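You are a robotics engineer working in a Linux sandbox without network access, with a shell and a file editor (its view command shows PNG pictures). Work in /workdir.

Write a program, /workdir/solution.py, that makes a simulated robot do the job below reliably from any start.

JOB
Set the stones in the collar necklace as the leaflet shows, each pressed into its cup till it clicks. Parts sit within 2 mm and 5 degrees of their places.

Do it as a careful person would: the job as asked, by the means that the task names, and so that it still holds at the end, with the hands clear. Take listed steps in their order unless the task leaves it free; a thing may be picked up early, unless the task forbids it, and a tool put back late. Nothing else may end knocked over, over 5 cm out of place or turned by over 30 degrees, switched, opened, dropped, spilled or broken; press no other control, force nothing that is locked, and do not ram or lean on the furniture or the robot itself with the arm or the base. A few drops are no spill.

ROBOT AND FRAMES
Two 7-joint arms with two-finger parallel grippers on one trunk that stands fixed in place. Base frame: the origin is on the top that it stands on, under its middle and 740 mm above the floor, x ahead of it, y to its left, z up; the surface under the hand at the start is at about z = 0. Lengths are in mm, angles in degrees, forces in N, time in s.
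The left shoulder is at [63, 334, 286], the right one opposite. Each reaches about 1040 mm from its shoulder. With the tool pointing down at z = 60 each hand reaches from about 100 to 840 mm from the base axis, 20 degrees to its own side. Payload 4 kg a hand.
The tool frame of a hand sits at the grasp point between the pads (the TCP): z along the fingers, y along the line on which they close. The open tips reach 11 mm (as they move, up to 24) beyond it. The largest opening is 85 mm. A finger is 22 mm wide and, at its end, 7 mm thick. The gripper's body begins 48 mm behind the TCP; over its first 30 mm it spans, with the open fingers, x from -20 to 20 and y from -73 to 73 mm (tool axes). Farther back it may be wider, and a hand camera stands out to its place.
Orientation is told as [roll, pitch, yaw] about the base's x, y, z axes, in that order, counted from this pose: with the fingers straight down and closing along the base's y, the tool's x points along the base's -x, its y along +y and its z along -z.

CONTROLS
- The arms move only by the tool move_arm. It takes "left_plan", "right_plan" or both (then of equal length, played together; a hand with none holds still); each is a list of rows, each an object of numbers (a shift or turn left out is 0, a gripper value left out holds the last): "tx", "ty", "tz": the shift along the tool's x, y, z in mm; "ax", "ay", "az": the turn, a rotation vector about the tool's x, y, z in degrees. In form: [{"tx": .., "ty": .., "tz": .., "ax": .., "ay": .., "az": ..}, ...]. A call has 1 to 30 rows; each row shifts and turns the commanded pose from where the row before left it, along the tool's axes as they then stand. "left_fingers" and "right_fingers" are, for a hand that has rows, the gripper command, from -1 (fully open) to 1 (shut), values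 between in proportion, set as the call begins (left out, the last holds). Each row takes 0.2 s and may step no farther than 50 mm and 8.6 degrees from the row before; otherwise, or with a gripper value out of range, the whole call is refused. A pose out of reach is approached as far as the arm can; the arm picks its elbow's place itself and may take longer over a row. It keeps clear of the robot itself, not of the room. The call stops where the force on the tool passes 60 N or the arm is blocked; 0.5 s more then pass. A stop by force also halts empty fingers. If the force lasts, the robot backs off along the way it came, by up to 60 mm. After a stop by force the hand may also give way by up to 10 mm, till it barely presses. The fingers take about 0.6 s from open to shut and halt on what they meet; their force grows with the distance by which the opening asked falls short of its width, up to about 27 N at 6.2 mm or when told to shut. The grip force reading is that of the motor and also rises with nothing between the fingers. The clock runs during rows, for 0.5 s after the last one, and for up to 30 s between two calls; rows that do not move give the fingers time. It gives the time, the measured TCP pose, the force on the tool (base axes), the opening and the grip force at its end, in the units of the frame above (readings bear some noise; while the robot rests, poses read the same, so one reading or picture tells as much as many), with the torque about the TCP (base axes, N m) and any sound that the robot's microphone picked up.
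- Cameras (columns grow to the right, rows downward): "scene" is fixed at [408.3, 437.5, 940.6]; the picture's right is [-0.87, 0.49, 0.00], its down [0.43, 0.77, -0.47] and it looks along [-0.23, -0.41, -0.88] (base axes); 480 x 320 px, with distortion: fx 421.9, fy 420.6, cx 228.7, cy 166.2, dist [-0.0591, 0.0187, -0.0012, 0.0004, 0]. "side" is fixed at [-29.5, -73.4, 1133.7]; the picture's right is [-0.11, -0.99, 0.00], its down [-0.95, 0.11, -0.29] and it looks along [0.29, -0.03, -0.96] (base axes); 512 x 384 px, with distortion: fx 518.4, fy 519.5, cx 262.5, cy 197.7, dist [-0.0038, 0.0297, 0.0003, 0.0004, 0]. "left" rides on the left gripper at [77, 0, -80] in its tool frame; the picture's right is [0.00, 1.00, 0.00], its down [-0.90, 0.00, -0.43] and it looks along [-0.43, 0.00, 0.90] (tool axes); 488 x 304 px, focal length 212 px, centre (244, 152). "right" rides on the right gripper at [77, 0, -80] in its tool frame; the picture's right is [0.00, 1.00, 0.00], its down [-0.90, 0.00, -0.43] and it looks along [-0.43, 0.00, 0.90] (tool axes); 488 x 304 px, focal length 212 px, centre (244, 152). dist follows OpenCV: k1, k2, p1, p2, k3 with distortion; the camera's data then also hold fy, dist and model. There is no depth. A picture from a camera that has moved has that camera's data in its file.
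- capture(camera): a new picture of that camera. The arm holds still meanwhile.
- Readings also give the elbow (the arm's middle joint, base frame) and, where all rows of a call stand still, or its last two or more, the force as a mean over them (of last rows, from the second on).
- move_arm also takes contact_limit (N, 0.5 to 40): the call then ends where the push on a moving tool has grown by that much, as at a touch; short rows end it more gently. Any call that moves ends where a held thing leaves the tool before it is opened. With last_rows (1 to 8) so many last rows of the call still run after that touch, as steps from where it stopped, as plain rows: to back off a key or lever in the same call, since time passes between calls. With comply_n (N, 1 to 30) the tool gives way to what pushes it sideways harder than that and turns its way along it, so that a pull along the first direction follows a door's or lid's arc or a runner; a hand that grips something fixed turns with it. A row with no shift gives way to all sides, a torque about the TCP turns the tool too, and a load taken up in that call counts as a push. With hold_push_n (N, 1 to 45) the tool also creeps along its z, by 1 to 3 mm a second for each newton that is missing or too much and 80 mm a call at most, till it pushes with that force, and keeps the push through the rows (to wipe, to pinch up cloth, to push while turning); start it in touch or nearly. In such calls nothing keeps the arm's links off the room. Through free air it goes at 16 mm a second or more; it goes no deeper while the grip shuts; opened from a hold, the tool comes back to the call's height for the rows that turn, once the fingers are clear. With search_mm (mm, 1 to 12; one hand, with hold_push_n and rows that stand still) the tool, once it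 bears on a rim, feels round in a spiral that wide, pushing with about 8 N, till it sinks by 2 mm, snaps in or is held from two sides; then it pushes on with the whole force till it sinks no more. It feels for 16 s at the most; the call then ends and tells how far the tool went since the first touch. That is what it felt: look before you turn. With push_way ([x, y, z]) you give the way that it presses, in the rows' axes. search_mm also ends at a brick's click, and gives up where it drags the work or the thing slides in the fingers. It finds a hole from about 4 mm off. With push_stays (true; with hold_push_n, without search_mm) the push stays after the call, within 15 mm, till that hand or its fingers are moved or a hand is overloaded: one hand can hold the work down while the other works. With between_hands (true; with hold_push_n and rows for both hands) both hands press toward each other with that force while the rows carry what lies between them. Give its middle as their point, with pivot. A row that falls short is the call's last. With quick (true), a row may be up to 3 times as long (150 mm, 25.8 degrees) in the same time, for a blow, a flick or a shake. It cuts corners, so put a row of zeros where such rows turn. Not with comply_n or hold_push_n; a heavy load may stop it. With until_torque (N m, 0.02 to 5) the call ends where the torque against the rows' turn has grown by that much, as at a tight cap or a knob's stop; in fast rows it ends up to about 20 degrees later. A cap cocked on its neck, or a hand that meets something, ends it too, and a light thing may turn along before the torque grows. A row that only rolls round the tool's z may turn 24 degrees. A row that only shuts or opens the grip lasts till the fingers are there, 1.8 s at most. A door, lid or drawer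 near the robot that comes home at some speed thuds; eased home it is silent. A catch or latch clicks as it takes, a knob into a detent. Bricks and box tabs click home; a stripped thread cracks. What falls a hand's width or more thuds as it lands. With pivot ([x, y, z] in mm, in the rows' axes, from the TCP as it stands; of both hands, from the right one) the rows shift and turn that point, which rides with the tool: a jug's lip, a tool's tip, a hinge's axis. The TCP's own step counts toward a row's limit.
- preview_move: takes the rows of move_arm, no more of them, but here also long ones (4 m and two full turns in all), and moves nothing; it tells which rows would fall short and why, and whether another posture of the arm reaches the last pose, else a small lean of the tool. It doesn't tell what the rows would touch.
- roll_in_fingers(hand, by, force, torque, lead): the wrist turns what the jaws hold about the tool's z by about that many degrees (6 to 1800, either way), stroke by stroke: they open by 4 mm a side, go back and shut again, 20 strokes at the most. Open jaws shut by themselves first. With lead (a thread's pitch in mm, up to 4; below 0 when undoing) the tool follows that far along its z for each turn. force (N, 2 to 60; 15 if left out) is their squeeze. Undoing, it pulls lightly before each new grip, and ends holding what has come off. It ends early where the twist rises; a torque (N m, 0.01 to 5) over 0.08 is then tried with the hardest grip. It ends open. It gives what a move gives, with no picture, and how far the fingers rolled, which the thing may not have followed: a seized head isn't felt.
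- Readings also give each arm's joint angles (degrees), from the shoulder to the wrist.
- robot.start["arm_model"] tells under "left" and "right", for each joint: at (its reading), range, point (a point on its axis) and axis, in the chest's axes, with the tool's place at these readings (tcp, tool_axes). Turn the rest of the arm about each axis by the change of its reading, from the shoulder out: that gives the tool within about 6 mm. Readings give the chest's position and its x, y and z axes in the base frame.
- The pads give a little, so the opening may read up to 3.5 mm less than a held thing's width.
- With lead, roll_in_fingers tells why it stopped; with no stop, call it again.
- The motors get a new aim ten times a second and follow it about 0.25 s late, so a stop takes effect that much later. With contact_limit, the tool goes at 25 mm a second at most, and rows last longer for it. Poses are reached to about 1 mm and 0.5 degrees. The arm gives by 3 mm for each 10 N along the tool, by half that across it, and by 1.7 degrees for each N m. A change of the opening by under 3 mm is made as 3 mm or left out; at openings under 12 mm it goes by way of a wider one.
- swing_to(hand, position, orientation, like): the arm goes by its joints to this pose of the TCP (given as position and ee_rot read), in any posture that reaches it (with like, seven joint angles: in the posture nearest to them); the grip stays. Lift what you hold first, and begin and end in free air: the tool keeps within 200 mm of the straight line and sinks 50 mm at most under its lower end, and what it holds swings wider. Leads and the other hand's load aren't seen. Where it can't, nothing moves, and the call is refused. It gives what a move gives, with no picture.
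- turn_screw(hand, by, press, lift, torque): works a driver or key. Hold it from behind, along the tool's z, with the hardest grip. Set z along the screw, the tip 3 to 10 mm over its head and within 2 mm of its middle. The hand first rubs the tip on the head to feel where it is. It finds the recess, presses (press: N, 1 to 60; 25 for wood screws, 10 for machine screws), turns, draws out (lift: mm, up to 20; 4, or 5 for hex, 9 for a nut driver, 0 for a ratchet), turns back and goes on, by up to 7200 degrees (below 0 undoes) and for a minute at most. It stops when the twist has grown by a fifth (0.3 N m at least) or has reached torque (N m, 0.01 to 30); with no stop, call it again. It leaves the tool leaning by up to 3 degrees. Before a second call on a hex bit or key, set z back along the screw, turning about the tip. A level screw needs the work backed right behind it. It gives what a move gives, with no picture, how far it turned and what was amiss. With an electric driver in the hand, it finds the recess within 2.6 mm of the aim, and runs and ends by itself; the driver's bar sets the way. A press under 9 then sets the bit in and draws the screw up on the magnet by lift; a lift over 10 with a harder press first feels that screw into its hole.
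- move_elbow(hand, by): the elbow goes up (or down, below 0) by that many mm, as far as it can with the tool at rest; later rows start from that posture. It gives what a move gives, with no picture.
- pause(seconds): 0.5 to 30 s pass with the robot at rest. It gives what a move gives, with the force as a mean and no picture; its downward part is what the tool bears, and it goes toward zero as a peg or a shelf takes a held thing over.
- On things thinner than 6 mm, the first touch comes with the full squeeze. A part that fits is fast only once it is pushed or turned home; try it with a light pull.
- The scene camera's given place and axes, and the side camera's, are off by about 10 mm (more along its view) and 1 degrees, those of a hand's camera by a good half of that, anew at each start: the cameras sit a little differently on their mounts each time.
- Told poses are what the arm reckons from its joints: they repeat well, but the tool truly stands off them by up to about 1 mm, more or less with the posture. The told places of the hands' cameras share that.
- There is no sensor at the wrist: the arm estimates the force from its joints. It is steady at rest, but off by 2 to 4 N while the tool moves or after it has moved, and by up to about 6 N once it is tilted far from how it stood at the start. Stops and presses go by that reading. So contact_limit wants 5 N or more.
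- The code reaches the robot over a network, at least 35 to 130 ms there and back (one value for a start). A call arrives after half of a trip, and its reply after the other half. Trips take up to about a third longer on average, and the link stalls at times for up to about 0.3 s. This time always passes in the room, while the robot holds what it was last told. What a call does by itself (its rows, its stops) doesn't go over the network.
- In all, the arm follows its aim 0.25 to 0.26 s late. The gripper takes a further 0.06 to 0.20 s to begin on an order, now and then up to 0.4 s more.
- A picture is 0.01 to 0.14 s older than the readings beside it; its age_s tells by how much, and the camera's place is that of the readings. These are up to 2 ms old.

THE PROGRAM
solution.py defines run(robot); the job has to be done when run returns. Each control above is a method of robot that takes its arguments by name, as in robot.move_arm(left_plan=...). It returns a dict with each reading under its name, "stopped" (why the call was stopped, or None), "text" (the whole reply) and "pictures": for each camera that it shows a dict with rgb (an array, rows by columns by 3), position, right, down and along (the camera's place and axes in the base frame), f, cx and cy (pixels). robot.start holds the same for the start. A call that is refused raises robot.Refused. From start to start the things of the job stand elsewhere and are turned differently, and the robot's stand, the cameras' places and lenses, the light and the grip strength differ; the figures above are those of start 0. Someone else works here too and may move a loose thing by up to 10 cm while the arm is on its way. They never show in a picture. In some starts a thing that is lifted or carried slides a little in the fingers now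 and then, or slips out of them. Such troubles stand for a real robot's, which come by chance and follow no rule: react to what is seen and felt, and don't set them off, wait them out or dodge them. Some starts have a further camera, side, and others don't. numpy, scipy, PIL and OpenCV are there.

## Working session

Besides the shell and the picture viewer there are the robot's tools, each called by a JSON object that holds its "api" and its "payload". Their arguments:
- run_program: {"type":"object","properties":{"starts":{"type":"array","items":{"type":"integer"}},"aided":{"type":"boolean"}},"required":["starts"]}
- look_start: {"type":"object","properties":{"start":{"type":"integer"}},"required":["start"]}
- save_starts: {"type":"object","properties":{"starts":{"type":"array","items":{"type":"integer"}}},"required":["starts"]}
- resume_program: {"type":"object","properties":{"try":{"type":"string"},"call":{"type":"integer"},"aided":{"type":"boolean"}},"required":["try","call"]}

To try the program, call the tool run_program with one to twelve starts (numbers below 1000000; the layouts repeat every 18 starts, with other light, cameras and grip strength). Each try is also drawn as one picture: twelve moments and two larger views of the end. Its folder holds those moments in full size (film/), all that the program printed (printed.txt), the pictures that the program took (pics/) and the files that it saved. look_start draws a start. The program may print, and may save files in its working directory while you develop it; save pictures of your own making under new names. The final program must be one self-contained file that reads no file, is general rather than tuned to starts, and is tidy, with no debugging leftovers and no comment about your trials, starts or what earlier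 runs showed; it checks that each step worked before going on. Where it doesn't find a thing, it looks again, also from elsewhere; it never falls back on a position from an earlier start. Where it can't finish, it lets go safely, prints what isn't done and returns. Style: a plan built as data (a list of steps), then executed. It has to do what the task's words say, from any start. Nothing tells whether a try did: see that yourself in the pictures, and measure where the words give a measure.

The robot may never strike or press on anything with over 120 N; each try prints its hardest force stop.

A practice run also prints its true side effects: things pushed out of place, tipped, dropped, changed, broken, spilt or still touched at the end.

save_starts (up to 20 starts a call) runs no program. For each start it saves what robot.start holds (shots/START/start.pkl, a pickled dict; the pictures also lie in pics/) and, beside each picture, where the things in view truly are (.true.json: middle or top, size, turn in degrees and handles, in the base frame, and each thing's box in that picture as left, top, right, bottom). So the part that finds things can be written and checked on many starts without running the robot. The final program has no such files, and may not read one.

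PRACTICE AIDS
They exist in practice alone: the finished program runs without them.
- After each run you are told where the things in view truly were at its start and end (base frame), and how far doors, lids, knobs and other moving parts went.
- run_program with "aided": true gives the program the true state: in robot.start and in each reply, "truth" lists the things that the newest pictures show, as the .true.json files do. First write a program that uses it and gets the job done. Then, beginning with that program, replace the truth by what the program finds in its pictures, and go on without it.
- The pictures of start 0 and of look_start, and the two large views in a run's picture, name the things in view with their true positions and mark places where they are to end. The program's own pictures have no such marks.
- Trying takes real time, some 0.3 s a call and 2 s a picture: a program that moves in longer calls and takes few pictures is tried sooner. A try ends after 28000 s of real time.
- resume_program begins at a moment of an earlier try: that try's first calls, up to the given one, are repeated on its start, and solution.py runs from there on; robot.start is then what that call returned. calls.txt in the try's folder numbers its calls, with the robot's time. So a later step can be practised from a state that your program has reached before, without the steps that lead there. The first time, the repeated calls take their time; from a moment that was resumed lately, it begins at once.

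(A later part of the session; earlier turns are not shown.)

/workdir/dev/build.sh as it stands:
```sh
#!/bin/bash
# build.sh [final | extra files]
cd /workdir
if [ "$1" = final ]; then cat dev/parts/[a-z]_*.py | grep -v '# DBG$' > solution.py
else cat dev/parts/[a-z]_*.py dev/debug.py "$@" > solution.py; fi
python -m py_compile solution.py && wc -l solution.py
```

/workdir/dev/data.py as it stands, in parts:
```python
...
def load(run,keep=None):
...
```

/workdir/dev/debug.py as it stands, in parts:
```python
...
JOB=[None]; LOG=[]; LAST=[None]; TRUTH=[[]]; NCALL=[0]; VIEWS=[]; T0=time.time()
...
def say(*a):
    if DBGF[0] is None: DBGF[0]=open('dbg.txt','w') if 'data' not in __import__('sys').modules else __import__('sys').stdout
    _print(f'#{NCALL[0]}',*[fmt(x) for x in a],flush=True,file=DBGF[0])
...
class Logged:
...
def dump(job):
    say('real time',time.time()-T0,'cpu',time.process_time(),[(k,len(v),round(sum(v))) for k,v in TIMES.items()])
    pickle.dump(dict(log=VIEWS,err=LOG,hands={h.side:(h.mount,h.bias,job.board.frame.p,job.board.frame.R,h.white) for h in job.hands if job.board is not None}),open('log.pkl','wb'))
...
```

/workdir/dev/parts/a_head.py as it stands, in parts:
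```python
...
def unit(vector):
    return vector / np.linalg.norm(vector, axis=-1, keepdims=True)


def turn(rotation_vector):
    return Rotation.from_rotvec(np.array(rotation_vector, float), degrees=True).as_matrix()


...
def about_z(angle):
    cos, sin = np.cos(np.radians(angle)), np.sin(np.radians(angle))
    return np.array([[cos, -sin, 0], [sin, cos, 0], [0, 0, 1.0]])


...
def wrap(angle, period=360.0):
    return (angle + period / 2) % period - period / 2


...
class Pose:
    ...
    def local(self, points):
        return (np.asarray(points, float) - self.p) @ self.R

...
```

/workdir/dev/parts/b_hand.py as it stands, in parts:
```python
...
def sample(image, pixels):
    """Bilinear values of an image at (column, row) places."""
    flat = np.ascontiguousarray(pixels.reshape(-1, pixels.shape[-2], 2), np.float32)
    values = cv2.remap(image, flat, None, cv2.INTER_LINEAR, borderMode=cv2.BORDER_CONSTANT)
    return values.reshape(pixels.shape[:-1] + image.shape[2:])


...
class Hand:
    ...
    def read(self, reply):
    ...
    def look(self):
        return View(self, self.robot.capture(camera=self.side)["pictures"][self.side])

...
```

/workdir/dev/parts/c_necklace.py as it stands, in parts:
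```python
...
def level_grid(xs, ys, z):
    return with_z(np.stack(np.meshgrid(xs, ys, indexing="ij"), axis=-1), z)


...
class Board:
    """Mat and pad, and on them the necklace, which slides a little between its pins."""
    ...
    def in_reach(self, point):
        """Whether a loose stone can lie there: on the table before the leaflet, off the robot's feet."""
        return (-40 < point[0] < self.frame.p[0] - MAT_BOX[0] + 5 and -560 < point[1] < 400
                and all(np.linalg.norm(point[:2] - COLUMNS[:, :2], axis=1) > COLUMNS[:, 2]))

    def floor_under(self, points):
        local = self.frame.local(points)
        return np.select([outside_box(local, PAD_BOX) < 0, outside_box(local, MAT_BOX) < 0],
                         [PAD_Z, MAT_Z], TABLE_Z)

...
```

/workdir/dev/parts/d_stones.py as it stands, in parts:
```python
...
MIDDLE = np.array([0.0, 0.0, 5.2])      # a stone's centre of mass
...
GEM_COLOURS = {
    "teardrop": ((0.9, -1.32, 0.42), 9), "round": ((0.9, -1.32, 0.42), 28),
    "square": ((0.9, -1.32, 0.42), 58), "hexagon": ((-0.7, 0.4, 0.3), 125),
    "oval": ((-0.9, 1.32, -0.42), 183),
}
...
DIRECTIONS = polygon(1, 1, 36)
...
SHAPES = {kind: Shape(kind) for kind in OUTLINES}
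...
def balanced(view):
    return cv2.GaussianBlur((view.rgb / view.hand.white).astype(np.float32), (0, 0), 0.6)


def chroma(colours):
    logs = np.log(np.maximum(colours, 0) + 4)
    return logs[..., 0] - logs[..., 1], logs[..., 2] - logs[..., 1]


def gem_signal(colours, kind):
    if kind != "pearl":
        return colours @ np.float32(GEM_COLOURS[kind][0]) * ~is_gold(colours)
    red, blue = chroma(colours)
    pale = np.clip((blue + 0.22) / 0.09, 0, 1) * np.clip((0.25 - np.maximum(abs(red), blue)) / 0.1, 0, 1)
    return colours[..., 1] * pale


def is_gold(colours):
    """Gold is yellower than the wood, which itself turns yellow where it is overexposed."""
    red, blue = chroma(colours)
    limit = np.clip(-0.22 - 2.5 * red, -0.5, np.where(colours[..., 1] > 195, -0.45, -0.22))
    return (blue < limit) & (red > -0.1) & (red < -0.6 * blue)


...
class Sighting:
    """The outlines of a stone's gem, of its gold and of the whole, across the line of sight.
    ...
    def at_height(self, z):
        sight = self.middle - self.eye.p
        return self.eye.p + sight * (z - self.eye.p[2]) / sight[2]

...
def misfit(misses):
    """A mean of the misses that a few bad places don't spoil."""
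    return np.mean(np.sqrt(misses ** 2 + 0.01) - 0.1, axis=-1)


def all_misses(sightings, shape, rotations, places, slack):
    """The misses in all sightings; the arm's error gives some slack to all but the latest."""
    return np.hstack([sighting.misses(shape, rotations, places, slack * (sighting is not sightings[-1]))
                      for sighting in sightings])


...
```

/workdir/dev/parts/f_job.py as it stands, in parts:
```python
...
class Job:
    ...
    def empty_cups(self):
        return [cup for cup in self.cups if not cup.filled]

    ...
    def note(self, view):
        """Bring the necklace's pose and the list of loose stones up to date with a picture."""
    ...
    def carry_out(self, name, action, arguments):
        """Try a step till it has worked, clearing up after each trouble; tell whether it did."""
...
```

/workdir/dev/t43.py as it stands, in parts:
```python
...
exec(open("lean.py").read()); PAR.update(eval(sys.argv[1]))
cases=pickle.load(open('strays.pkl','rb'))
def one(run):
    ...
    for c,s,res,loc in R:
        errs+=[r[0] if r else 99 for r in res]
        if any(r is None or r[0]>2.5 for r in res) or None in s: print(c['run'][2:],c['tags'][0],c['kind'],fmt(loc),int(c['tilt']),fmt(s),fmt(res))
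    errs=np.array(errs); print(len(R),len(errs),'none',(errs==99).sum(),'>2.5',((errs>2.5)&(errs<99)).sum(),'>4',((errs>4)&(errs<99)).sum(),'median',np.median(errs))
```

View /workdir/dev/a.png

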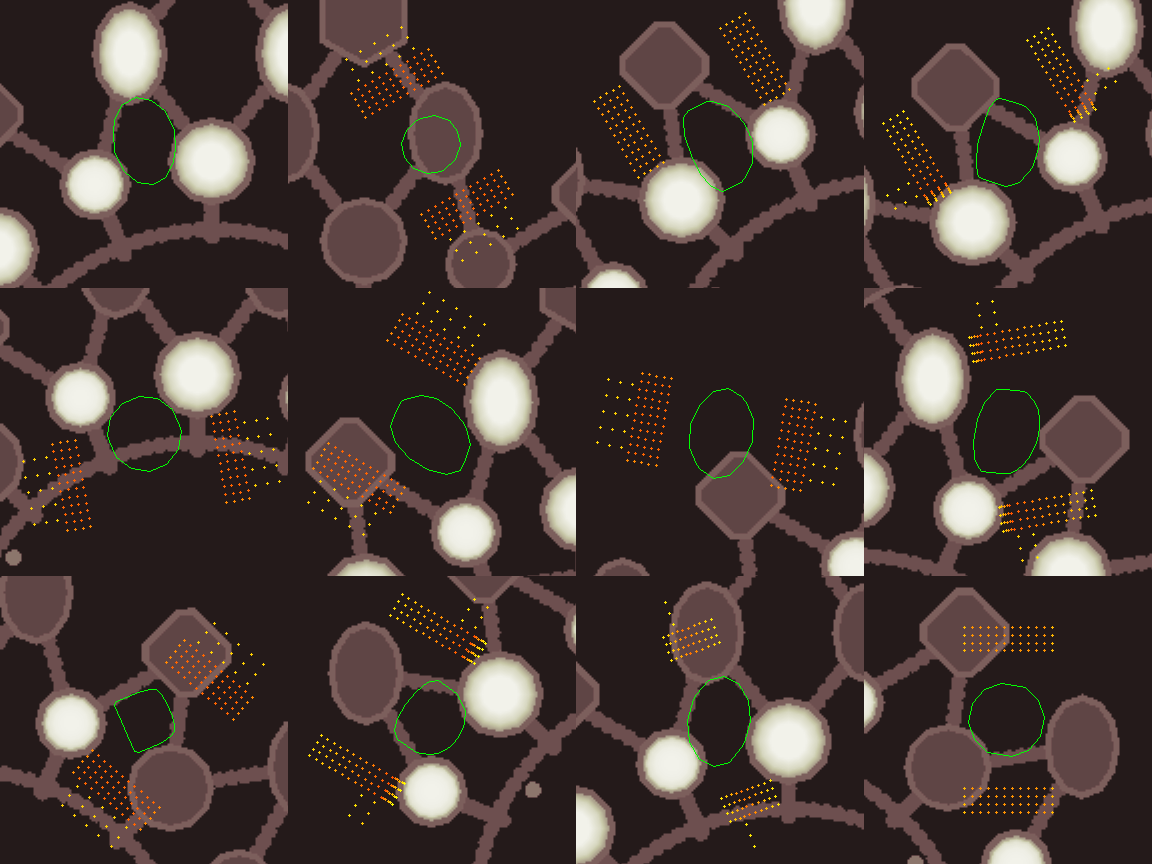

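```bash
cd /workdir/dev; ls ../shots | head -3; cat > resume.py <<'E'


# resume from a logged moment
def run(robot):
    cases=eval(open('/workdir/dev/resume.txt').read())
    best=None
    for name,tag in cases:
        d=pickle.load(open(f'/workdir/runs/{name}/log.pkl','rb')); e=[e for e in d['log'] if e['tag']<=tag][-1]
        dist=np.linalg.norm(e['told'][0]-robot.start[e['side']+'_position'])
        if best is None or dist<best[0]: best=dist,name,d,e
    _,name,d,e=best; say('resume',name,best[0])
    robot=Logged(robot); s0=pickle.load(open('/workdir/shots/0/start.pkl','rb'))
    robot.start=dict(robot.start); robot.start.setdefault('arm_model',s0['arm_model']); robot.start.setdefault('chest position',s0['chest position'])
    job=Job(robot); JOB[0]=job
    for h in job.hands:
        h.mount,h.bias,bp,bR,h.white=d['hands'][h.side]; h.parked=h.side!=e['side']
        if not h.parked: job.hand=h
    job.board=Board(Pose(bp,bR),job.cups); job.board.necklace=Pose(*e['necklace']); job.begun=True
    for c,f in zip(job.cups,e['filled']): c.filled=f
    try:
        job.note(job.hand.look())
        cup=job.empty_cups()[0]
        job.carry_out('set '+cup.kind,job.fill,(cup,))
        job.carry_out('check',job.check,(cup,))
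        job.troubled=False; job.carry_out('clear',job.finish,())
    finally: dump(job)
E
echo "[('029_start111',493),('029_start114',504),('029_start120',969),('029_start121',620),('029_start113',566)]" > resume.txt; ./build.sh dev/resume.py; sed -n '493p' ../runs/029_start111/calls.txt
```

```text
0
1
10
1971 solution.py
493 664.1 s capture
```

{"api": "resume_program", "payload": {"try": "029_start111", "call": 493, "aided": true}}

```text
start 111: the program ran to its end; ended at 794 s after 93 calls; force stops 0; side effects: none; picture: runs/030_start111/film.png
truly, at the start (base frame, mm): pearl stone middle [234.0, 262.0, 6.0], turned 155.0 degrees; round stone middle [246.0, -301.0, 16.0], turned 7.0 degrees; pearl stone middle [171.0, 210.0, 6.0], turned 91.0 degrees; round stone middle [168.0, -256.0, 6.0], turned 117.0 degrees; pearl stone middle [175.0, -5.0, 6.0], turned -173.0 degrees; round stone middle [233.0, -429.0, 16.0], turned -31.0 degrees; pearl stone middle [259.0, 219.0, 16.0], turned 171.0 degrees; oval stone middle [244.0, 146.0, 16.0], turned -107.0 degrees; square stone middle [136.0, 75.0, 6.0], turned -105.0 degrees; oval stone middle [287.0, -377.0, 16.0], turned -124.0 degrees; oval stone middle [287.0, -429.0, 16.0], turned -131.0 degrees; square stone middle [162.0, 147.0, 6.0], turned 137.0 degrees; oval stone middle [233.0, -377.0, 16.0], turned -145.0 degrees; hexagon stone middle [250.0, 73.0, 16.0], turned -60.0 degrees; teardrop stone middle [288.0, -273.0, 16.0], turned -88.0 degrees; necklace leaflet middle [610.0, -122.0, 133.0], turned -91.0 degrees
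truly, at the end (base frame, mm): pearl stone middle [374.0, -48.0, 30.0], turned 121.0 degrees; round stone middle [328.0, -120.0, 30.0], turned 30.0 degrees; pearl stone middle [374.0, -191.0, 30.0], turned 40.0 degrees; round stone middle [350.0, -174.0, 30.0], turned 150.0 degrees; pearl stone middle [333.0, -149.0, 30.0], turned 178.0 degrees; round stone middle [349.0, -65.0, 30.0], turned -61.0 degrees; pearl stone middle [333.0, -90.0, 30.0], turned 142.0 degrees; oval stone middle [326.0, -136.0, 31.0], turned 93.0 degrees; square stone middle [136.0, 75.0, 6.0], turned -105.0 degrees; oval stone middle [301.0, -140.0, 30.0], turned -90.0 degrees; oval stone middle [344.0, -207.0, 30.0], turned -88.0 degrees; square stone middle [162.0, 147.0, 6.0], turned 137.0 degrees; oval stone middle [301.0, -99.0, 30.0], turned -90.0 degrees; hexagon stone middle [250.0, 73.0, 16.0], turned -60.0 degrees; teardrop stone middle [288.0, -273.0, 16.0], turned -88.0 degrees; collar necklace middle [344.0, -120.0, 25.0], turned -90.0 degrees
```

```bash
cd /workdir; cut -c1-190 runs/030_start111/dbg.txt | head -60
```

```text
#0 resume 029_start111 0.22
#1   stray None [323.9 -137.9 28.0] T:oval [326.0, -137.0, 31.0] y72.0 t126
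#1 CUP oval
#4   fit None 1 (oval [323.5 -137.1 28.8] 180.00 21.72 0.03) T:oval [326.0, -137.0, 31.0] y72.0 t126
#7   fit None 2 (oval [320.9 -138.2 30.4] 157.55 -159.76 0.06) T:oval [326.0, -137.0, 31.0] y72.0 t126
#7   plan rescue ((l 6.10 -40 72) (l 6.90 -20 251) (l 6.90 40 252) (l 7.60 20 262) (r 7.80 -20 154) (l 7.90 20 71)) 20
#10   fit oval 3 (oval [322.2 -137.9 29.7] 164.14 -164.32 0.02) T:oval [326.0, -137.0, 31.0] y72.0 t126
#10   plan rescue ((l 7.60 -40 72) (l 9.00 -40 82) (l 10.30 40 252) (l 10.70 -20 72) (r 10.80 -40 96) (l 10.90 -40 261)) 20
#14   took [-1.80 -1.73 1.92] gap 0.00 15.93 held [1.42 0.92 23.8] pitch -40.00 -40.00 (91.00 51.30 11.10 94.20 44.90 47.60 51.30)
#14 PRINT Trouble at "set oval": the fingers didn't close on the stone's band.
#19   stray None [324.8 -136.0 28.0] T:oval [326.0, -136.0, 31.0] y93.0 t136
#25   searched [320.0 -130.0 10.0] 184 3
#28   searched [387.7 -228.5 10.0] 152 3
#31   searched [264.0 78.0 10.0] 104 5
#34   searched [70.0 -180.0 10.0] 88 5
#37   searched [424.0 -338.0 10.0] 68 6
#40   fit None 1 (oval [323.9 -136.6 28.8] 180.00 -165.28 0.00) T:oval [326.0, -136.0, 31.0] y93.0 t136
#43   fit None 2 None T:oval [326.0, -136.0, 31.0] y93.0 t136
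#43   fit None 1 None T:oval [326.0, -136.0, 31.0] y93.0 t136
#46   fit None 2 (teardrop [324.2 -135.5 33.9] 115.13 -179.43 0.07) T:oval [326.0, -136.0, 31.0] y93.0 t136
#46   plan rescue ((l 6.80 0 270) (l 6.80 -40 310) (l 7.00 0 90) (l 7.10 20 130) (l 7.20 -20 310) (r 7.40 -40 213)) 20
#49   fit teardrop 3 None T:oval [326.0, -136.0, 31.0] y93.0 t136
#49   fit teardrop 2 (teardrop [320.9 -138.2 33.6] 140.40 51.55 0.05) T:oval [326.0, -136.0, 31.0] y93.0 t136
#49   plan rescue ((l 3.90 -20 310) (l 4.00 -40 310) (l 4.20 -20 320) (l 4.40 20 130) (l 4.60 20 140) (l 4.60 -20 130)) 20
#52 PRINT Trouble at "set oval": the stone doesn't lie as it did.
#57   fit oval 1 (oval [287.8 -429.5 15.2] 0.00 140.70 0.03) T:oval [287.0, -429.0, 16.0] y-131.0 t0
#57   plan set ((r 4.90 -10 175) (r 5.60 -10 154) (r 6.30 -20 175) (r 6.30 0 154) (l 6.40 20 204) (r 6.60 -20 154)) 13
#57 switch to right
#65   fit oval 2 (oval [287.8 -428.6 15.2] 0.00 140.91 0.04) T:oval [287.0, -429.0, 16.0] y-131.0 t0
#65   plan set ((r 3.50 -10 175) (r 4.70 -10 154) (r 4.90 -20 175) (r 5.30 0 175) (r 5.50 0 154) (r 5.80 -20 154)) 13
#69   took [0.02 -0.90 0.63] gap 14.80 14.76 held [8.13 -0.00 27.2] pitch -10.00 -10.00 (-39.80 32.90 -19.90 133.80 21.50 26.60 -27.20)
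#72   hover cup [0.54 -1.39 0.00] true ([6.45 -0.69 21.7] 1) [6.76 -0.00 22.0]
#74    made up [0.07 1.14 -1.10] [-0.63 -0.56 0.40]
#74   above [-0.72 -0.44 5.60]
#75   seat (0 0 0) [-0.18 0.27 -0.20] [-1.10 -1.60 10.2]
#80   top [-0.16 0.55 -0.00] [-1.00 -0.30 12.2] 0.00
#81    press [-0.62 -0.81 -6.21] [-0.06 -0.78 -0.30] [-1.70 -0.20 16.6] False
#82    press [-2.04 -1.39 -9.72] [-0.16 -1.08 -1.20] [-1.00 -1.30 22.4] True
#83 STEP check
#86   check 9 2 0
#89   check 2 0 0
#89 STEP clear
#93 real time 1500.00 cpu 29.80 ((capture 21 16) (preview_move 27 35) (move_arm 45 146))
```

```bash
cd /workdir/dev; cat > lean.py <<'E'
PAR=dict(low=1.5,mix=0.5,other=1.0,sat=200)
class Patch:
    """What the picture shows round a place: at each point of a grid, the cost of each thing that could be there."""
    def __init__(self, view, middle, kind):
        sight = unit(middle - view.camera.p)
        right = unit(np.cross(view.camera.R[:, 1], sight))
        self.eye = Pose(view.camera.p, np.column_stack([right, np.cross(sight, right), sight]))
        self.distance = np.linalg.norm(middle - view.camera.p)
        steps = np.arange(-18, 18.1, 1.2)
        grid = level_grid(steps, steps, self.distance).reshape(-1,3)
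        grid = grid[np.linalg.norm(grid[:, :2], axis=1) < 18]
        pixels = view.pixels(self.eye(grid))
        colours = sample(balanced(view), pixels)
        gold = is_gold(colours)
        red, blue = chroma(colours)
        dark = np.percentile(colours[:,1],10)
        if kind=='pearl': gem = gem_signal(colours, kind) > 2.2*dark
        else: gem = (np.hypot(red, blue) > 0.3) & ~gold & (abs(wrap(np.degrees(np.arctan2(blue,red))-GEM_COLOURS[kind][1]))<35)
        pale = (np.hypot(red, blue) < 0.3) & (colours[:,1] > 2.2*dark)
        other = ~gold & ~gem & ~pale
        free, stones, necklace = (sample(m, pixels) for m in (view.free, view.beside_stones, view.beside_necklace))
        pale_stone = pale & (stones < 0.5) & (sample(view.rgb,pixels)[:,1]<PAR['sat'])
        absent = (other | pale_stone) * free * np.where(stones<0.5,PAR['other'],1)
        nothing = gold * necklace + gem * stones * (necklace if kind=='pearl' else 1)
        self.costs = np.float32([absent + PAR['mix'] * gem * (kind!='pearl') - nothing, absent + PAR['mix'] * gold - nothing])
        self.base = nothing.sum()
        self.across = np.float32(grid[:, :2] @ DIRECTIONS[::2].T)
    def cost(self, shape, rotations, places):
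        corners = self.eye.local(shape.corners @ rotations.transpose(0, 2, 1) + places[:, None])
        extents = np.float32((corners[..., :2] / corners[..., 2:] * self.distance) @ DIRECTIONS[::2].T)
        z=shape.corners[:,2]
        def cov(sel):
            e=extents[:, sel].max(axis=1); d=self.across[None,:,0]-e[:,:1]
            for k in range(1,18): np.maximum(d,self.across[None,:,k]-e[:,k:k+1],out=d)
            return np.clip(0.5-d/1.5,0,1)
        band, crown = cov(z<8.5), cov(z>7)
        up = np.einsum('hi,hi->h', rotations[:, :, 2], self.eye.p - places)[:, None] > 8
        band, crown = np.where(up, band*(1-crown), band), np.where(up, crown, crown*(1-band))
        return self.base + band @ self.costs[0] + crown @ self.costs[1]
def fit_leaning(patches, kind, board, middle):
    shape, dice = SHAPES[kind], np.random.default_rng(0)
    relief = board.relief(middle)
    rotations = np.array([about_z(yaw) @ turn([0, tilt, 0]) for yaw in range(0, 360, 90) for tilt in range(0, 181, 20)])
    middles = np.tile(middle, (len(rotations), 1))
    for spread in (3.0, 2.0, 1.3, 0.8, 0.5, 0.3):
        rotations, middles = np.repeat(rotations, 20, axis=0), np.repeat(middles, 20, axis=0)
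        changes = spread * dice.normal(size=(len(middles), 6))
        changes[::20] = 0
        rotations, middles = rotations @ turn(changes[:, :3] * [6, 6, 15]), middles + changes[:, 3:]
        points = (shape.surface - MIDDLE) @ rotations.transpose(0, 2, 1) + middles[:, None]
        middles[:, 2] += (relief(points) - points[..., 2]).max(axis=1)
        places = middles - rotations @ MIDDLE
        misfits = np.mean([p.cost(shape,rotations,places) for p in patches],axis=0)
        best = np.argsort(misfits + PAR['low'] * middles[:, 2])[:30]
        rotations, middles = rotations[best], middles[best]
    return Pose(places[best[0]], rotations[0]), float(misfits[best[0]])
def measure_stone(views, middle, kinds, board):
    kind,=kinds
    return (kind,*fit_leaning([Patch(v,middle,kind) for v in views],kind,board,middle))
E
sed -i 's/        errs+=\[r\[0\] if r else 99 for r in res\]/        errs+=[r[0] if r else 99 for r in res]; tilts+=[abs(r[2]-c["tilt"]) if r else 99 for r in res]; zs+=[abs(r[1]) if r else 9 for r in res]/; s/    errs=\[\]/    errs=[]; tilts=[]; zs=[]/; s/np.median(errs))/np.median(errs),"tilt>15",(np.array(tilts)>15).sum(),"z>1.5",(np.array(zs)>1.5).sum())/' t37.py
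sed 's/^cases=pickle/exec(open("lean.py").read()); PAR.update(eval(sys.argv[1]))\ncases=pickle/' t37.py > t43.py; python t37.py | tail -1;  time python t43.py "{}"
```

```text
69 158 none 1 >2.5 7 >4 2 median 1.0684052118770673 tilt>15 19 z>1.5 18
1_start35 94 pearl [48.2 -60.3 33.0] 0 ((pe 1) (pe 3) (pe 4) (pe 4)) ((0.05 0.29 12.58 16.96) (13.60 0.49 150.61 11.83) (0.32 -0.02 16.64 24.05))
9_start112 97 pearl [99.8 -17.2 32.0] 21 ((pe 1) (pe 3) (pe 4)) ((3.68 0.15 100.43 10.63) (3.81 0.46 150.65 10.61))
9_start113 184 pearl [84.9 17.5 28.0] 0 ((pe 1) (pe 2) (pe 1) (pe 2)) ((2.66 0.11 176.59 17.00) (2.81 0.39 170.52 15.54) (1.32 0.80 90.76 12.43))
9_start117 364 round [136.3 16.4 31.0] 24 ((ro 3) (ro 1) (ro 3) (ro 3)) ((2.25 -0.24 13.34 34.41) (2.70 -0.23 23.15 32.02) (2.83 0.47 33.88 42.74))
9_start121 122 pearl [54.1 -30.8 30.0] 34 ((pe 1) (pe 2) (pe 3)) ((2.57 1.37 89.93 15.08) (0.88 0.89 58.50 20.90))
9_start121 620 round [63.2 -67.2 30.0] 147 ((No 3) (No 5) (No 3) (No 5)) ((3.15 -1.03 164.51 20.55) (3.33 -1.09 165.91 20.89) (3.53 -1.10 166.04 18.20))
69 158 none 0 >2.5 11 >4 1 median 1.04566611262453 tilt>15 49 z>1.5 28
real	0m49.567s
user	1m31.819s
sys	0m0.816s
```

```bash
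cd /workdir/dev; cp lean.py lean_px.py; cat >> lean.py <<'E'
PAR.update(w=0.004,lo=0.025,mode='both')
def fit_leaning(patches, sightings, kind, board):
    shape, latest, dice = SHAPES[kind], sightings[-1], np.random.default_rng(0)
    relief = board.relief(latest.middle)
    rotations = np.array([about_z(yaw) @ turn([0, tilt, 0]) for yaw in range(0, 360, 90) for tilt in range(0, 181, 20)])
    middles = np.tile(latest.at_height(board.floor_under(latest.middle) + 8), (len(rotations), 1))
    for spread in (3.0, 2.0, 1.3, 0.8, 0.5, 0.3):
        rotations, middles = np.repeat(rotations, 20, axis=0), np.repeat(middles, 20, axis=0)
        changes = spread * dice.normal(size=(len(middles), 6))
        changes[::20] = 0
        rotations, middles = rotations @ turn(changes[:, :3] * [6, 6, 15]), middles + changes[:, 3:]
        points = (shape.surface - MIDDLE) @ rotations.transpose(0, 2, 1) + middles[:, None]
        middles[:, 2] += (relief(points) - points[..., 2]).max(axis=1)
        places = middles - rotations @ MIDDLE
        misfits = misfit(all_misses(sightings, shape, rotations, places, slack=0.7))
        px = np.mean([p.cost(shape,rotations,places) for p in patches],axis=0)
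        best = np.argsort(misfits + PAR['w']*px + PAR['lo'] * middles[:, 2])[:30]
        rotations, middles = rotations[best], middles[best]
    return Pose(places[best[0]], rotations[0]), float(misfits[best[0]])
def measure_stone(views, middle, kinds, board):
    kind,=kinds
    sightings = [Sighting(view, middle, kind) for view in views]
    patches=[Patch(v,middle,kind) for v in views]
    if PAR['mode']=='vacant':
        for p in patches: p.costs[:]=p.absent
    if all(sighting.outlines for sighting in sightings): return (kind,*fit_leaning(patches,sightings,kind,board))
E
sed -i 's/^        self.base = nothing.sum()/        self.base = nothing.sum(); self.absent=absent/' lean.py; python t43.py "dict(w=0.01)"; python t43.py "dict(w=0.01,mode='vacant')"; python t43.py "dict(w=0.02,lo=0.03)"
```

```text
9_start111 493 oval [76.7 16.8 31.0] 126 ((No 2) (No 2) (No 2) (No 2)) ((2.79 -1.03 147.20 0.08) (1.60 -0.84 145.44 0.09) (1.84 -1.19 153.87 0.07))
9_start121 620 round [63.2 -67.2 30.0] 147 ((No 3) (No 5) (No 3) (No 5)) ((3.31 -1.00 163.92 0.09) None (3.52 -1.04 164.99 0.12))
69 158 none 1 >2.5 3 >4 0 median 0.934061275104263 tilt>15 25 z>1.5 22
9_start111 493 oval [76.7 16.8 31.0] 126 ((No 2) (No 2) (No 2) (No 2)) ((5.80 -1.51 158.33 0.09) (2.06 -0.90 148.11 0.11) (3.61 -1.50 172.38 0.07))
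9_start114 158 pearl [99.8 -70.6 28.0] 0 ((pe 1) (pe 1) (pe 1)) ((0.95 0.05 0.50 0.15) (2.66 2.16 70.36 0.12))
9_start120 788 oval [79.7 16.6 32.0] 14 ((ov 0) (ov 2) (ov 5) (ov 1)) ((0.84 0.38 9.33 0.11) (2.57 -1.24 17.66 0.41) (1.65 0.38 10.57 0.40))
9_start121 620 round [63.2 -67.2 30.0] 147 ((No 3) (No 5) (No 3) (No 5)) ((1.94 -0.34 139.74 0.09) None (2.18 -0.11 136.68 0.12))
69 158 none 1 >2.5 4 >4 1 median 1.0362952982251432 tilt>15 27 z>1.5 25
9_start111 493 oval [76.7 16.8 31.0] 126 ((No 2) (No 2) (No 2) (No 2)) ((2.91 -1.10 147.69 0.08) (1.75 -0.52 143.68 0.11) (1.67 -1.07 150.04 0.08))
9_start117 364 round [136.3 16.4 31.0] 24 ((ro 3) (ro 1) (ro 3) (ro 3)) ((1.85 0.83 15.13 0.10) (2.24 -0.08 25.56 0.09) (2.51 0.43 32.05 0.27))
9_start120 788 oval [79.7 16.6 32.0] 14 ((ov 0) (ov 2) (ov 5) (ov 1)) ((0.66 0.98 4.98 0.12) (2.55 -1.18 18.00 0.42) (1.12 0.45 11.38 0.38))
9_start121 620 round [63.2 -67.2 30.0] 147 ((No 3) (No 5) (No 3) (No 5)) ((3.15 -1.12 166.60 0.10) None (3.45 -1.00 164.24 0.14))
69 158 none 1 >2.5 5 >4 0 median 0.9413044423213783 tilt>15 34 z>1.5 31
```

```bash
cd /workdir/dev; python - <<'E'
s=open('resume.py').read()
s=s.replace('''        job.note(job.hand.look())
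        cup=job.empty_cups()[0]
''','''        at=job.hand.look(); 
        P=min((np.array(t['centre']) for t in TRUTH[0] if 'stone' in t['name'] and t['centre'][2]>24 and not any(c.filled and np.linalg.norm((job.board.necklace(c.place)-t['centre'])[:2])<4 for c in job.cups)),key=lambda p:p[0])
        job.board.in_reach=lambda p:np.linalg.norm((p-P)[:2])<70 or (DONE[0] and Board.in_reach(job.board,p))
        DONE=[False]; _put=job.put_down
        def put_down(put): _put(put); DONE[0]=True; say('RESCUED')
        job.put_down=put_down; job.all_found=lambda:len(job.stones)>0
        job.note(at)
        cup=job.empty_cups()[0]
''')
open('resume.py','w').write(s)
E
./build.sh dev/resume.py
```

```text
1977 solution.py
```

{"api": "resume_program", "payload": {"try": "029_start111", "call": 493, "aided": true}}

```text
start 111: the program ran to its end; ended at 1051 s after 256 calls; force stops 0; side effects: none; picture: runs/031_start111/film.png
truly, at the start (base frame, mm): pearl stone middle [234.0, 262.0, 6.0], turned 155.0 degrees; round stone middle [246.0, -301.0, 16.0], turned 7.0 degrees; pearl stone middle [171.0, 210.0, 6.0], turned 91.0 degrees; round stone middle [168.0, -256.0, 6.0], turned 117.0 degrees; pearl stone middle [175.0, -5.0, 6.0], turned -173.0 degrees; round stone middle [233.0, -429.0, 16.0], turned -31.0 degrees; pearl stone middle [259.0, 219.0, 16.0], turned 171.0 degrees; oval stone middle [244.0, 146.0, 16.0], turned -107.0 degrees; square stone middle [136.0, 75.0, 6.0], turned -105.0 degrees; oval stone middle [287.0, -377.0, 16.0], turned -124.0 degrees; oval stone middle [287.0, -429.0, 16.0], turned -131.0 degrees; square stone middle [162.0, 147.0, 6.0], turned 137.0 degrees; oval stone middle [233.0, -377.0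, 16.0], turned -145.0 degrees; hexagon stone middle [250.0, 73.0, 16.0], turned -60.0 degrees; teardrop stone middle [288.0, -273.0, 16.0], turned -88.0 degrees; necklace leaflet middle [610.0, -122.0, 133.0], turned -91.0 degrees
truly, at the end (base frame, mm): pearl stone middle [374.0, -48.0, 30.0], turned 121.0 degrees; round stone middle [328.0, -120.0, 30.0], turned 31.0 degrees; pearl stone middle [374.0, -191.0, 30.0], turned 40.0 degrees; round stone middle [350.0, -174.0, 30.0], turned 150.0 degrees; pearl stone middle [333.0, -149.0, 30.0], turned 178.0 degrees; round stone middle [349.0, -65.0, 30.0], turned -61.0 degrees; pearl stone middle [333.0, -90.0, 30.0], turned 142.0 degrees; oval stone middle [344.0, -207.0, 30.0], turned 90.0 degrees; square stone middle [136.0, 75.0, 6.0], turned -105.0 degrees; oval stone middle [301.0, -140.0, 30.0], turned -90.0 degrees; oval stone middle [287.0, -429.0, 16.0], turned -131.0 degrees; square stone middle [162.0, 147.0, 6.0], turned 137.0 degrees; oval stone middle [301.0, -99.0, 30.0], turned -90.0 degrees; hexagon stone middle [250.0, 73.0, 16.0], turned -60.0 degrees; teardrop stone middle [288.0, -273.0, 16.0], turned -88.0 degrees; collar necklace middle [344.0, -120.0, 25.0], turned -90.0 degrees
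```

```bash
cd /workdir; cut -c1-170 runs/031_start111/dbg.txt | grep -v searched | head -90
```

```text
#0 resume 029_start111 0.28
#1   stray None [323.8 -137.7 28.0] T:oval [326.0, -137.0, 31.0] y72.0 t126
#1 CUP oval
#4   fit None 1 (oval [322.6 -136.9 28.8] 180.00 -159.04 0.01) T:oval [326.0, -137.0, 31.0] y72.0 t126
#7   fit None 2 (teardrop [322.4 -139.3 35.3] 120.64 -146.71 0.14) T:oval [326.0, -137.0, 31.0] y72.0 t126
#7   plan rescue ((l 4.00 0 121) (l 4.20 0 111) (l 4.70 0 301) (l 4.80 20 120) (r 4.80 0 204) (l 4.90 0 291)) 20
#10   fit teardrop 3 (teardrop [322.3 -137.5 35.0] 146.50 -171.58 0.20) T:oval [326.0, -137.0, 31.0] y72.0 t126
#10   plan rescue ((l 3.50 -40 82) (l 3.60 -20 82) (l 4.00 20 262) (l 4.10 20 71) (l 4.20 -20 72) (l 4.20 -40 72)) 20
#13   fit teardrop 3 (teardrop [325.4 -137.2 31.3] 155.66 -165.13 0.13) T:oval [326.0, -137.0, 31.0] y72.0 t126
#13   plan rescue ((l 5.50 -40 72) (l 6.30 -40 82) (l 7.40 40 252) (l 8.20 -20 81) (l 8.40 40 262) (l 8.50 20 81)) 20
#17   took [-2.28 -2.26 2.55] gap 0.00 20.63 held [-0.88 1.77 24.1] pitch -40.00 -40.00 (90.10 51.10 10.10 94.10 45.40 47.90 51.40)
#17 PRINT Trouble at "set oval": the fingers didn't close on the stone's band.
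#22   stray None [324.7 -135.9 28.0] T:oval [326.0, -136.0, 31.0] y90.0 t140
#25   fit None 1 (oval [324.9 -137.9 29.5] 138.83 -0.20 0.08) T:oval [326.0, -136.0, 31.0] y90.0 t140
#28   fit None 2 (oval [323.9 -137.0 30.5] 151.38 -166.85 0.05) T:oval [326.0, -136.0, 31.0] y90.0 t140
#28   plan rescue ((l 10.30 -40 72) (l 10.70 0 241) (l 10.80 40 252) (l 11.00 0 251) (l 11.20 0 61) (l 11.40 0 71)) 20
#31   fit oval 3 (oval [324.0 -136.8 30.2] 161.48 6.99 0.03) T:oval [326.0, -136.0, 31.0] y90.0 t140
#31   plan rescue ((l 6.60 -40 72) (l 8.70 40 252) (l 8.90 -40 82) (l 9.30 20 81) (l 9.80 -20 71) (l 10.00 -20 261)) 20
#35   took [-1.60 -3.08 2.61] gap 0.00 15.02 held [1.41 0.03 23.5] pitch -40.00 -40.00 (91.50 51.10 12.10 94.40 44.00 46.60 52.30)
#35 PRINT Trouble at "set oval": the fingers didn't close on the stone's band.
#37    STOP stopped in row 3 (left hand): the held thing left the tool; the commanded pose is now the  (2.50 -0.30 0.30) (0.30 -0.80 1.50) (90.70 47.50 11.00 94.20 43.10 
#37 PRINT Trouble at "set oval": stopped in row 3 (left hand): the held thing left the tool; the commanded pose is now the measured one.
#44   stray None [323.9 -136.2 28.0] T:oval [326.0, -136.0, 31.0] y82.0 t130
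#47   fit None 1 (oval [325.1 -136.2 28.8] 180.00 12.81 0.09) T:oval [326.0, -136.0, 31.0] y82.0 t130
#50   fit None 2 (oval [324.1 -136.9 31.0] 148.75 -157.53 0.21) T:oval [326.0, -136.0, 31.0] y82.0 t130
#50   plan rescue ((l 9.30 20 261) (l 9.40 0 261) (l 9.40 -20 251) (l 9.40 -20 130) (l 9.60 -40 82) (l 9.60 -40 72)) 20
#53   fit oval 3 (oval [323.8 -136.9 30.6] 155.91 -159.68 0.13) T:oval [326.0, -136.0, 31.0] y82.0 t130
#53   plan rescue ((l 7.00 -40 72) (l 7.20 40 252) (l 8.30 20 251) (l 9.10 0 261) (l 9.10 -20 251) (l 9.30 20 261)) 20
#56   fit oval 3 (oval [322.5 -138.1 29.9] 171.17 25.21 0.02) T:oval [326.0, -136.0, 31.0] y82.0 t130
#56   plan rescue ((l 7.20 -40 72) (l 8.00 -40 82) (l 9.20 40 252) (r 9.50 -40 96) (l 9.70 40 81) (l 9.90 20 71)) 20
#60   took [-0.82 -1.06 2.34] gap 0.00 16.16 held [1.62 0.56 23.3] pitch -40.00 -40.00 (94.00 51.60 16.40 94.40 39.90 45.00 55.30)
#60 PRINT Trouble at "set oval": the fingers didn't close on the stone's band.
#65   stray None [324.4 -135.9 28.0] T:oval [325.0, -136.0, 31.0] y101.0 t142
#68   fit None 1 (oval [325.4 -135.4 29.5] 138.83 -178.86 0.10) T:oval [325.0, -136.0, 31.0] y101.0 t142
#71   fit None 2 None T:oval [325.0, -136.0, 31.0] y101.0 t142
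#71   fit None 1 None T:oval [325.0, -136.0, 31.0] y101.0 t142
#74   fit None 2 (oval [324.7 -137.3 30.5] 154.46 -166.34 0.05) T:oval [325.0, -136.0, 31.0] y101.0 t142
#74   plan rescue ((l 8.50 -40 72) (l 9.40 0 70) (l 9.60 0 80) (l 9.80 -40 82) (l 10.00 40 252) (l 10.10 0 250)) 20
#77   fit oval 3 (oval [323.7 -136.5 30.1] 161.75 7.51 0.02) T:oval [325.0, -136.0, 31.0] y101.0 t142
#77   plan rescue ((l 7.80 -40 72) (l 9.90 40 252) (l 10.20 -40 82) (l 10.20 20 81) (l 10.70 -40 62) (l 10.90 -20 261)) 20
#81   took [-2.06 -2.49 2.63] gap 0.00 15.66 held [3.32 0.51 22.9] pitch -40.00 -40.00 (96.70 52.00 20.80 94.60 35.70 43.30 58.90)
#81 PRINT Trouble at "set oval": the fingers didn't close on the stone's band.
#86   stray None [324.9 -135.6 28.0] T:oval [326.0, -137.0, 31.0] y89.0 t134
#89   fit None 1 (oval [325.6 -137.0 29.5] 138.83 9.64 0.08) T:oval [326.0, -137.0, 31.0] y89.0 t134
#92   fit None 2 None T:oval [326.0, -137.0, 31.0] y89.0 t134
#92   fit None 1 None T:oval [326.0, -137.0, 31.0] y89.0 t134
#95   fit None 2 (teardrop [322.4 -139.3 34.9] 116.57 -144.21 0.07) T:oval [326.0, -137.0, 31.0] y89.0 t134
#95   plan rescue ((l 4.70 20 120) (l 5.10 0 121) (l 5.30 0 111) (l 5.40 20 130) (r 5.40 -20 203) (l 5.60 -20 300)) 20
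#98   fit teardrop 3 (teardrop [322.6 -138.3 34.8] 167.13 -157.49 0.16) T:oval [326.0, -137.0, 31.0] y89.0 t134
#98   plan rescue ((l 2.40 -20 71) (l 2.50 0 61) (l 2.60 0 71) (l 2.70 -20 81) (l 2.70 0 241) (l 2.70 20 251)) 20
#101   fit teardrop 3 (teardrop [324.7 -137.9 30.7] 142.76 -160.09 0.14) T:oval [326.0, -137.0, 31.0] y89.0 t134
#101   plan rescue ((l 5.60 -40 72) (l 7.10 -40 82) (l 7.10 20 130) (l 7.10 40 252) (l 7.20 20 71) (l 7.80 -20 310)) 20
#104   fit teardrop 3 None T:oval [326.0, -137.0, 31.0] y89.0 t134
#104   fit teardrop 2 None T:oval [326.0, -137.0, 31.0] y89.0 t134
#104   fit teardrop 1 (teardrop [329.1 -136.0 28.8] 180.00 180.00 0.00) T:oval [326.0, -137.0, 31.0] y89.0 t134
#104 PRINT Trouble at "set oval": the stone doesn't lie as it did.
#111   fit teardrop 1 (teardrop [324.2 -139.4 28.8] 180.00 -148.54 0.08) T:oval [326.0, -137.0, 31.0] y89.0 t134
#114   fit teardrop 2 (teardrop [324.8 -138.7 33.2] 144.10 -161.23 0.04) T:oval [326.0, -137.0, 31.0] y89.0 t134
#114   plan rescue ((l 4.90 0 221) (l 5.20 0 41) (l 5.30 -20 191) (r 5.40 0 124) (r 5.40 0 304) (l 5.50 -20 181)) 20
#117   fit teardrop 3 None T:oval [326.0, -137.0, 31.0] y89.0 t134
#117   fit teardrop 2 None T:oval [326.0, -137.0, 31.0] y89.0 t134
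#117   fit teardrop 1 (teardrop [317.4 -137.9 30.0] 90.00 37.94 0.00) T:oval [326.0, -137.0, 31.0] y89.0 t134
#117 PRINT Trouble at "set oval": the stone doesn't lie as it did.
#122   fit teardrop 1 (teardrop [322.9 -139.0 28.8] 180.00 -151.46 0.03) T:oval [326.0, -137.0, 31.0] y89.0 t134
#125   fit teardrop 2 (teardrop [321.0 -139.8 34.6] 158.17 -146.92 0.05) T:oval [326.0, -137.0, 31.0] y89.0 t134
#125   plan rescue ((l 2.40 0 261) (l 2.50 20 262) (l 2.60 0 281) (l 2.70 0 271) (l 2.70 0 81) (l 2.70 0 251)) 20
#128   fit teardrop 3 (teardrop [321.2 -139.3 33.9] 145.61 -146.38 0.05) T:oval [326.0, -137.0, 31.0] y89.0 t134
#128   plan rescue ((l 3.30 20 262) (l 3.40 -20 310) (l 3.80 20 130) (l 3.90 -20 261) (l 4.00 -20 82) (l 4.10 -40 261)) 20
#131   fit teardrop 3 (teardrop [321.1 -139.7 32.2] 143.69 -144.56 0.08) T:oval [326.0, -137.0, 31.0] y89.0 t134
#131   plan rescue ((l 2.10 20 262) (l 2.20 0 271) (l 2.30 20 271) (l 2.60 0 291) (l 2.60 0 281) (l 2.70 20 252)) 20
#135   took [-0.16 -1.25 1.73] gap 0.00 20.09 held [1.46 -1.29 23.2] pitch 20.00 20.00 (101.70 57.30 53.20 88.70 -29.50 50.60 -67.00)
#135 PRINT Trouble at "set oval": the fingers didn't close on the stone's band.
#140   stray None [324.3 -137.6 28.0] T:oval [324.0, -137.0, 30.0] y100.0 t155
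#143   fit None 1 (oval [323.6 -135.7 28.8] 180.00 169.19 0.00) T:oval [324.0, -137.0, 30.0] y100.0 t155
#146   fit None 2 (teardrop [322.7 -137.4 31.0] 154.64 -159.19 0.16) T:oval [324.0, -137.0, 30.0] y100.0 t155
#146   plan rescue ((l 3.40 20 252) (l 3.50 20 261) (l 4.10 -20 72) (l 4.20 -20 81) (l 4.40 -20 251) (l 4.50 -40 72)) 20
#149   fit teardrop 3 (teardrop [322.5 -138.2 31.5] 144.03 -155.63 0.11) T:oval [324.0, -137.0, 30.0] y100.0 t155
#149   plan rescue ((l 2.40 20 251) (l 3.40 20 241) (l 3.50 20 261) (l 3.70 -20 71) (l 3.90 -20 251) (l 3.90 0 231)) 20
#153   took [0.29 -1.48 1.39] gap 0.00 20.32 held [1.08 -0.09 23.7] pitch 20.00 20.00 (101.60 54.50 50.60 93.40 -28.50 43.40 -57.50)
#153 PRINT Trouble at "set oval": the fingers didn't close on the stone's band.
#160   stray None [324.2 -137.7 28.0] T:oval [324.0, -136.0, 30.0] y107.0 t156
#163   fit None 1 (oval [322.8 -136.9 28.8] 180.00 -178.40 0.01) T:oval [324.0, -136.0, 30.0] y107.0 t156
#166   fit None 2 (oval [321.1 -137.1 30.5] 154.13 179.29 0.03) T:oval [324.0, -136.0, 30.0] y107.0 t156
#166   plan rescue ((l 5.10 20 251) (l 5.80 -20 71) (l 6.10 -20 251) (l 6.40 -40 72) (l 6.60 40 252) (l 6.90 20 261)) 20
#169   fit oval 3 (oval [322.5 -137.5 29.7] 172.78 -179.91 0.03) T:oval [324.0, -136.0, 30.0] y107.0 t156
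#169   plan rescue ((l 6.60 -20 251) (l 7.20 -40 72) (l 7.30 40 252) (l 7.60 20 71) (r 7.70 -20 153) (l 8.30 20 251)) 20
#172   fit oval 3 (oval [322.3 -136.9 29.7] 170.47 -4.47 0.05) T:oval [324.0, -136.0, 30.0] y107.0 t156
#172   plan rescue ((l 7.90 -20 251) (l 8.30 -40 72) (l 8.40 40 252) (l 9.40 20 71) (r 9.50 -20 153) (l 10.60 -20 261)) 20
#176   took [0.14 -0.29 -0.08] gap 14.80 16.11 held [11.3 0.60 19.9] pitch -20.00 -20.00 (67.40 55.00 31.80 77.40 -44.30 72.50 -33.90)
#179   put [0.21 -0.09 0.05] [0.40 0.10 3.30] (52.70 46.80 36.70 104.80 -49.20 61.00 -17.90)
```

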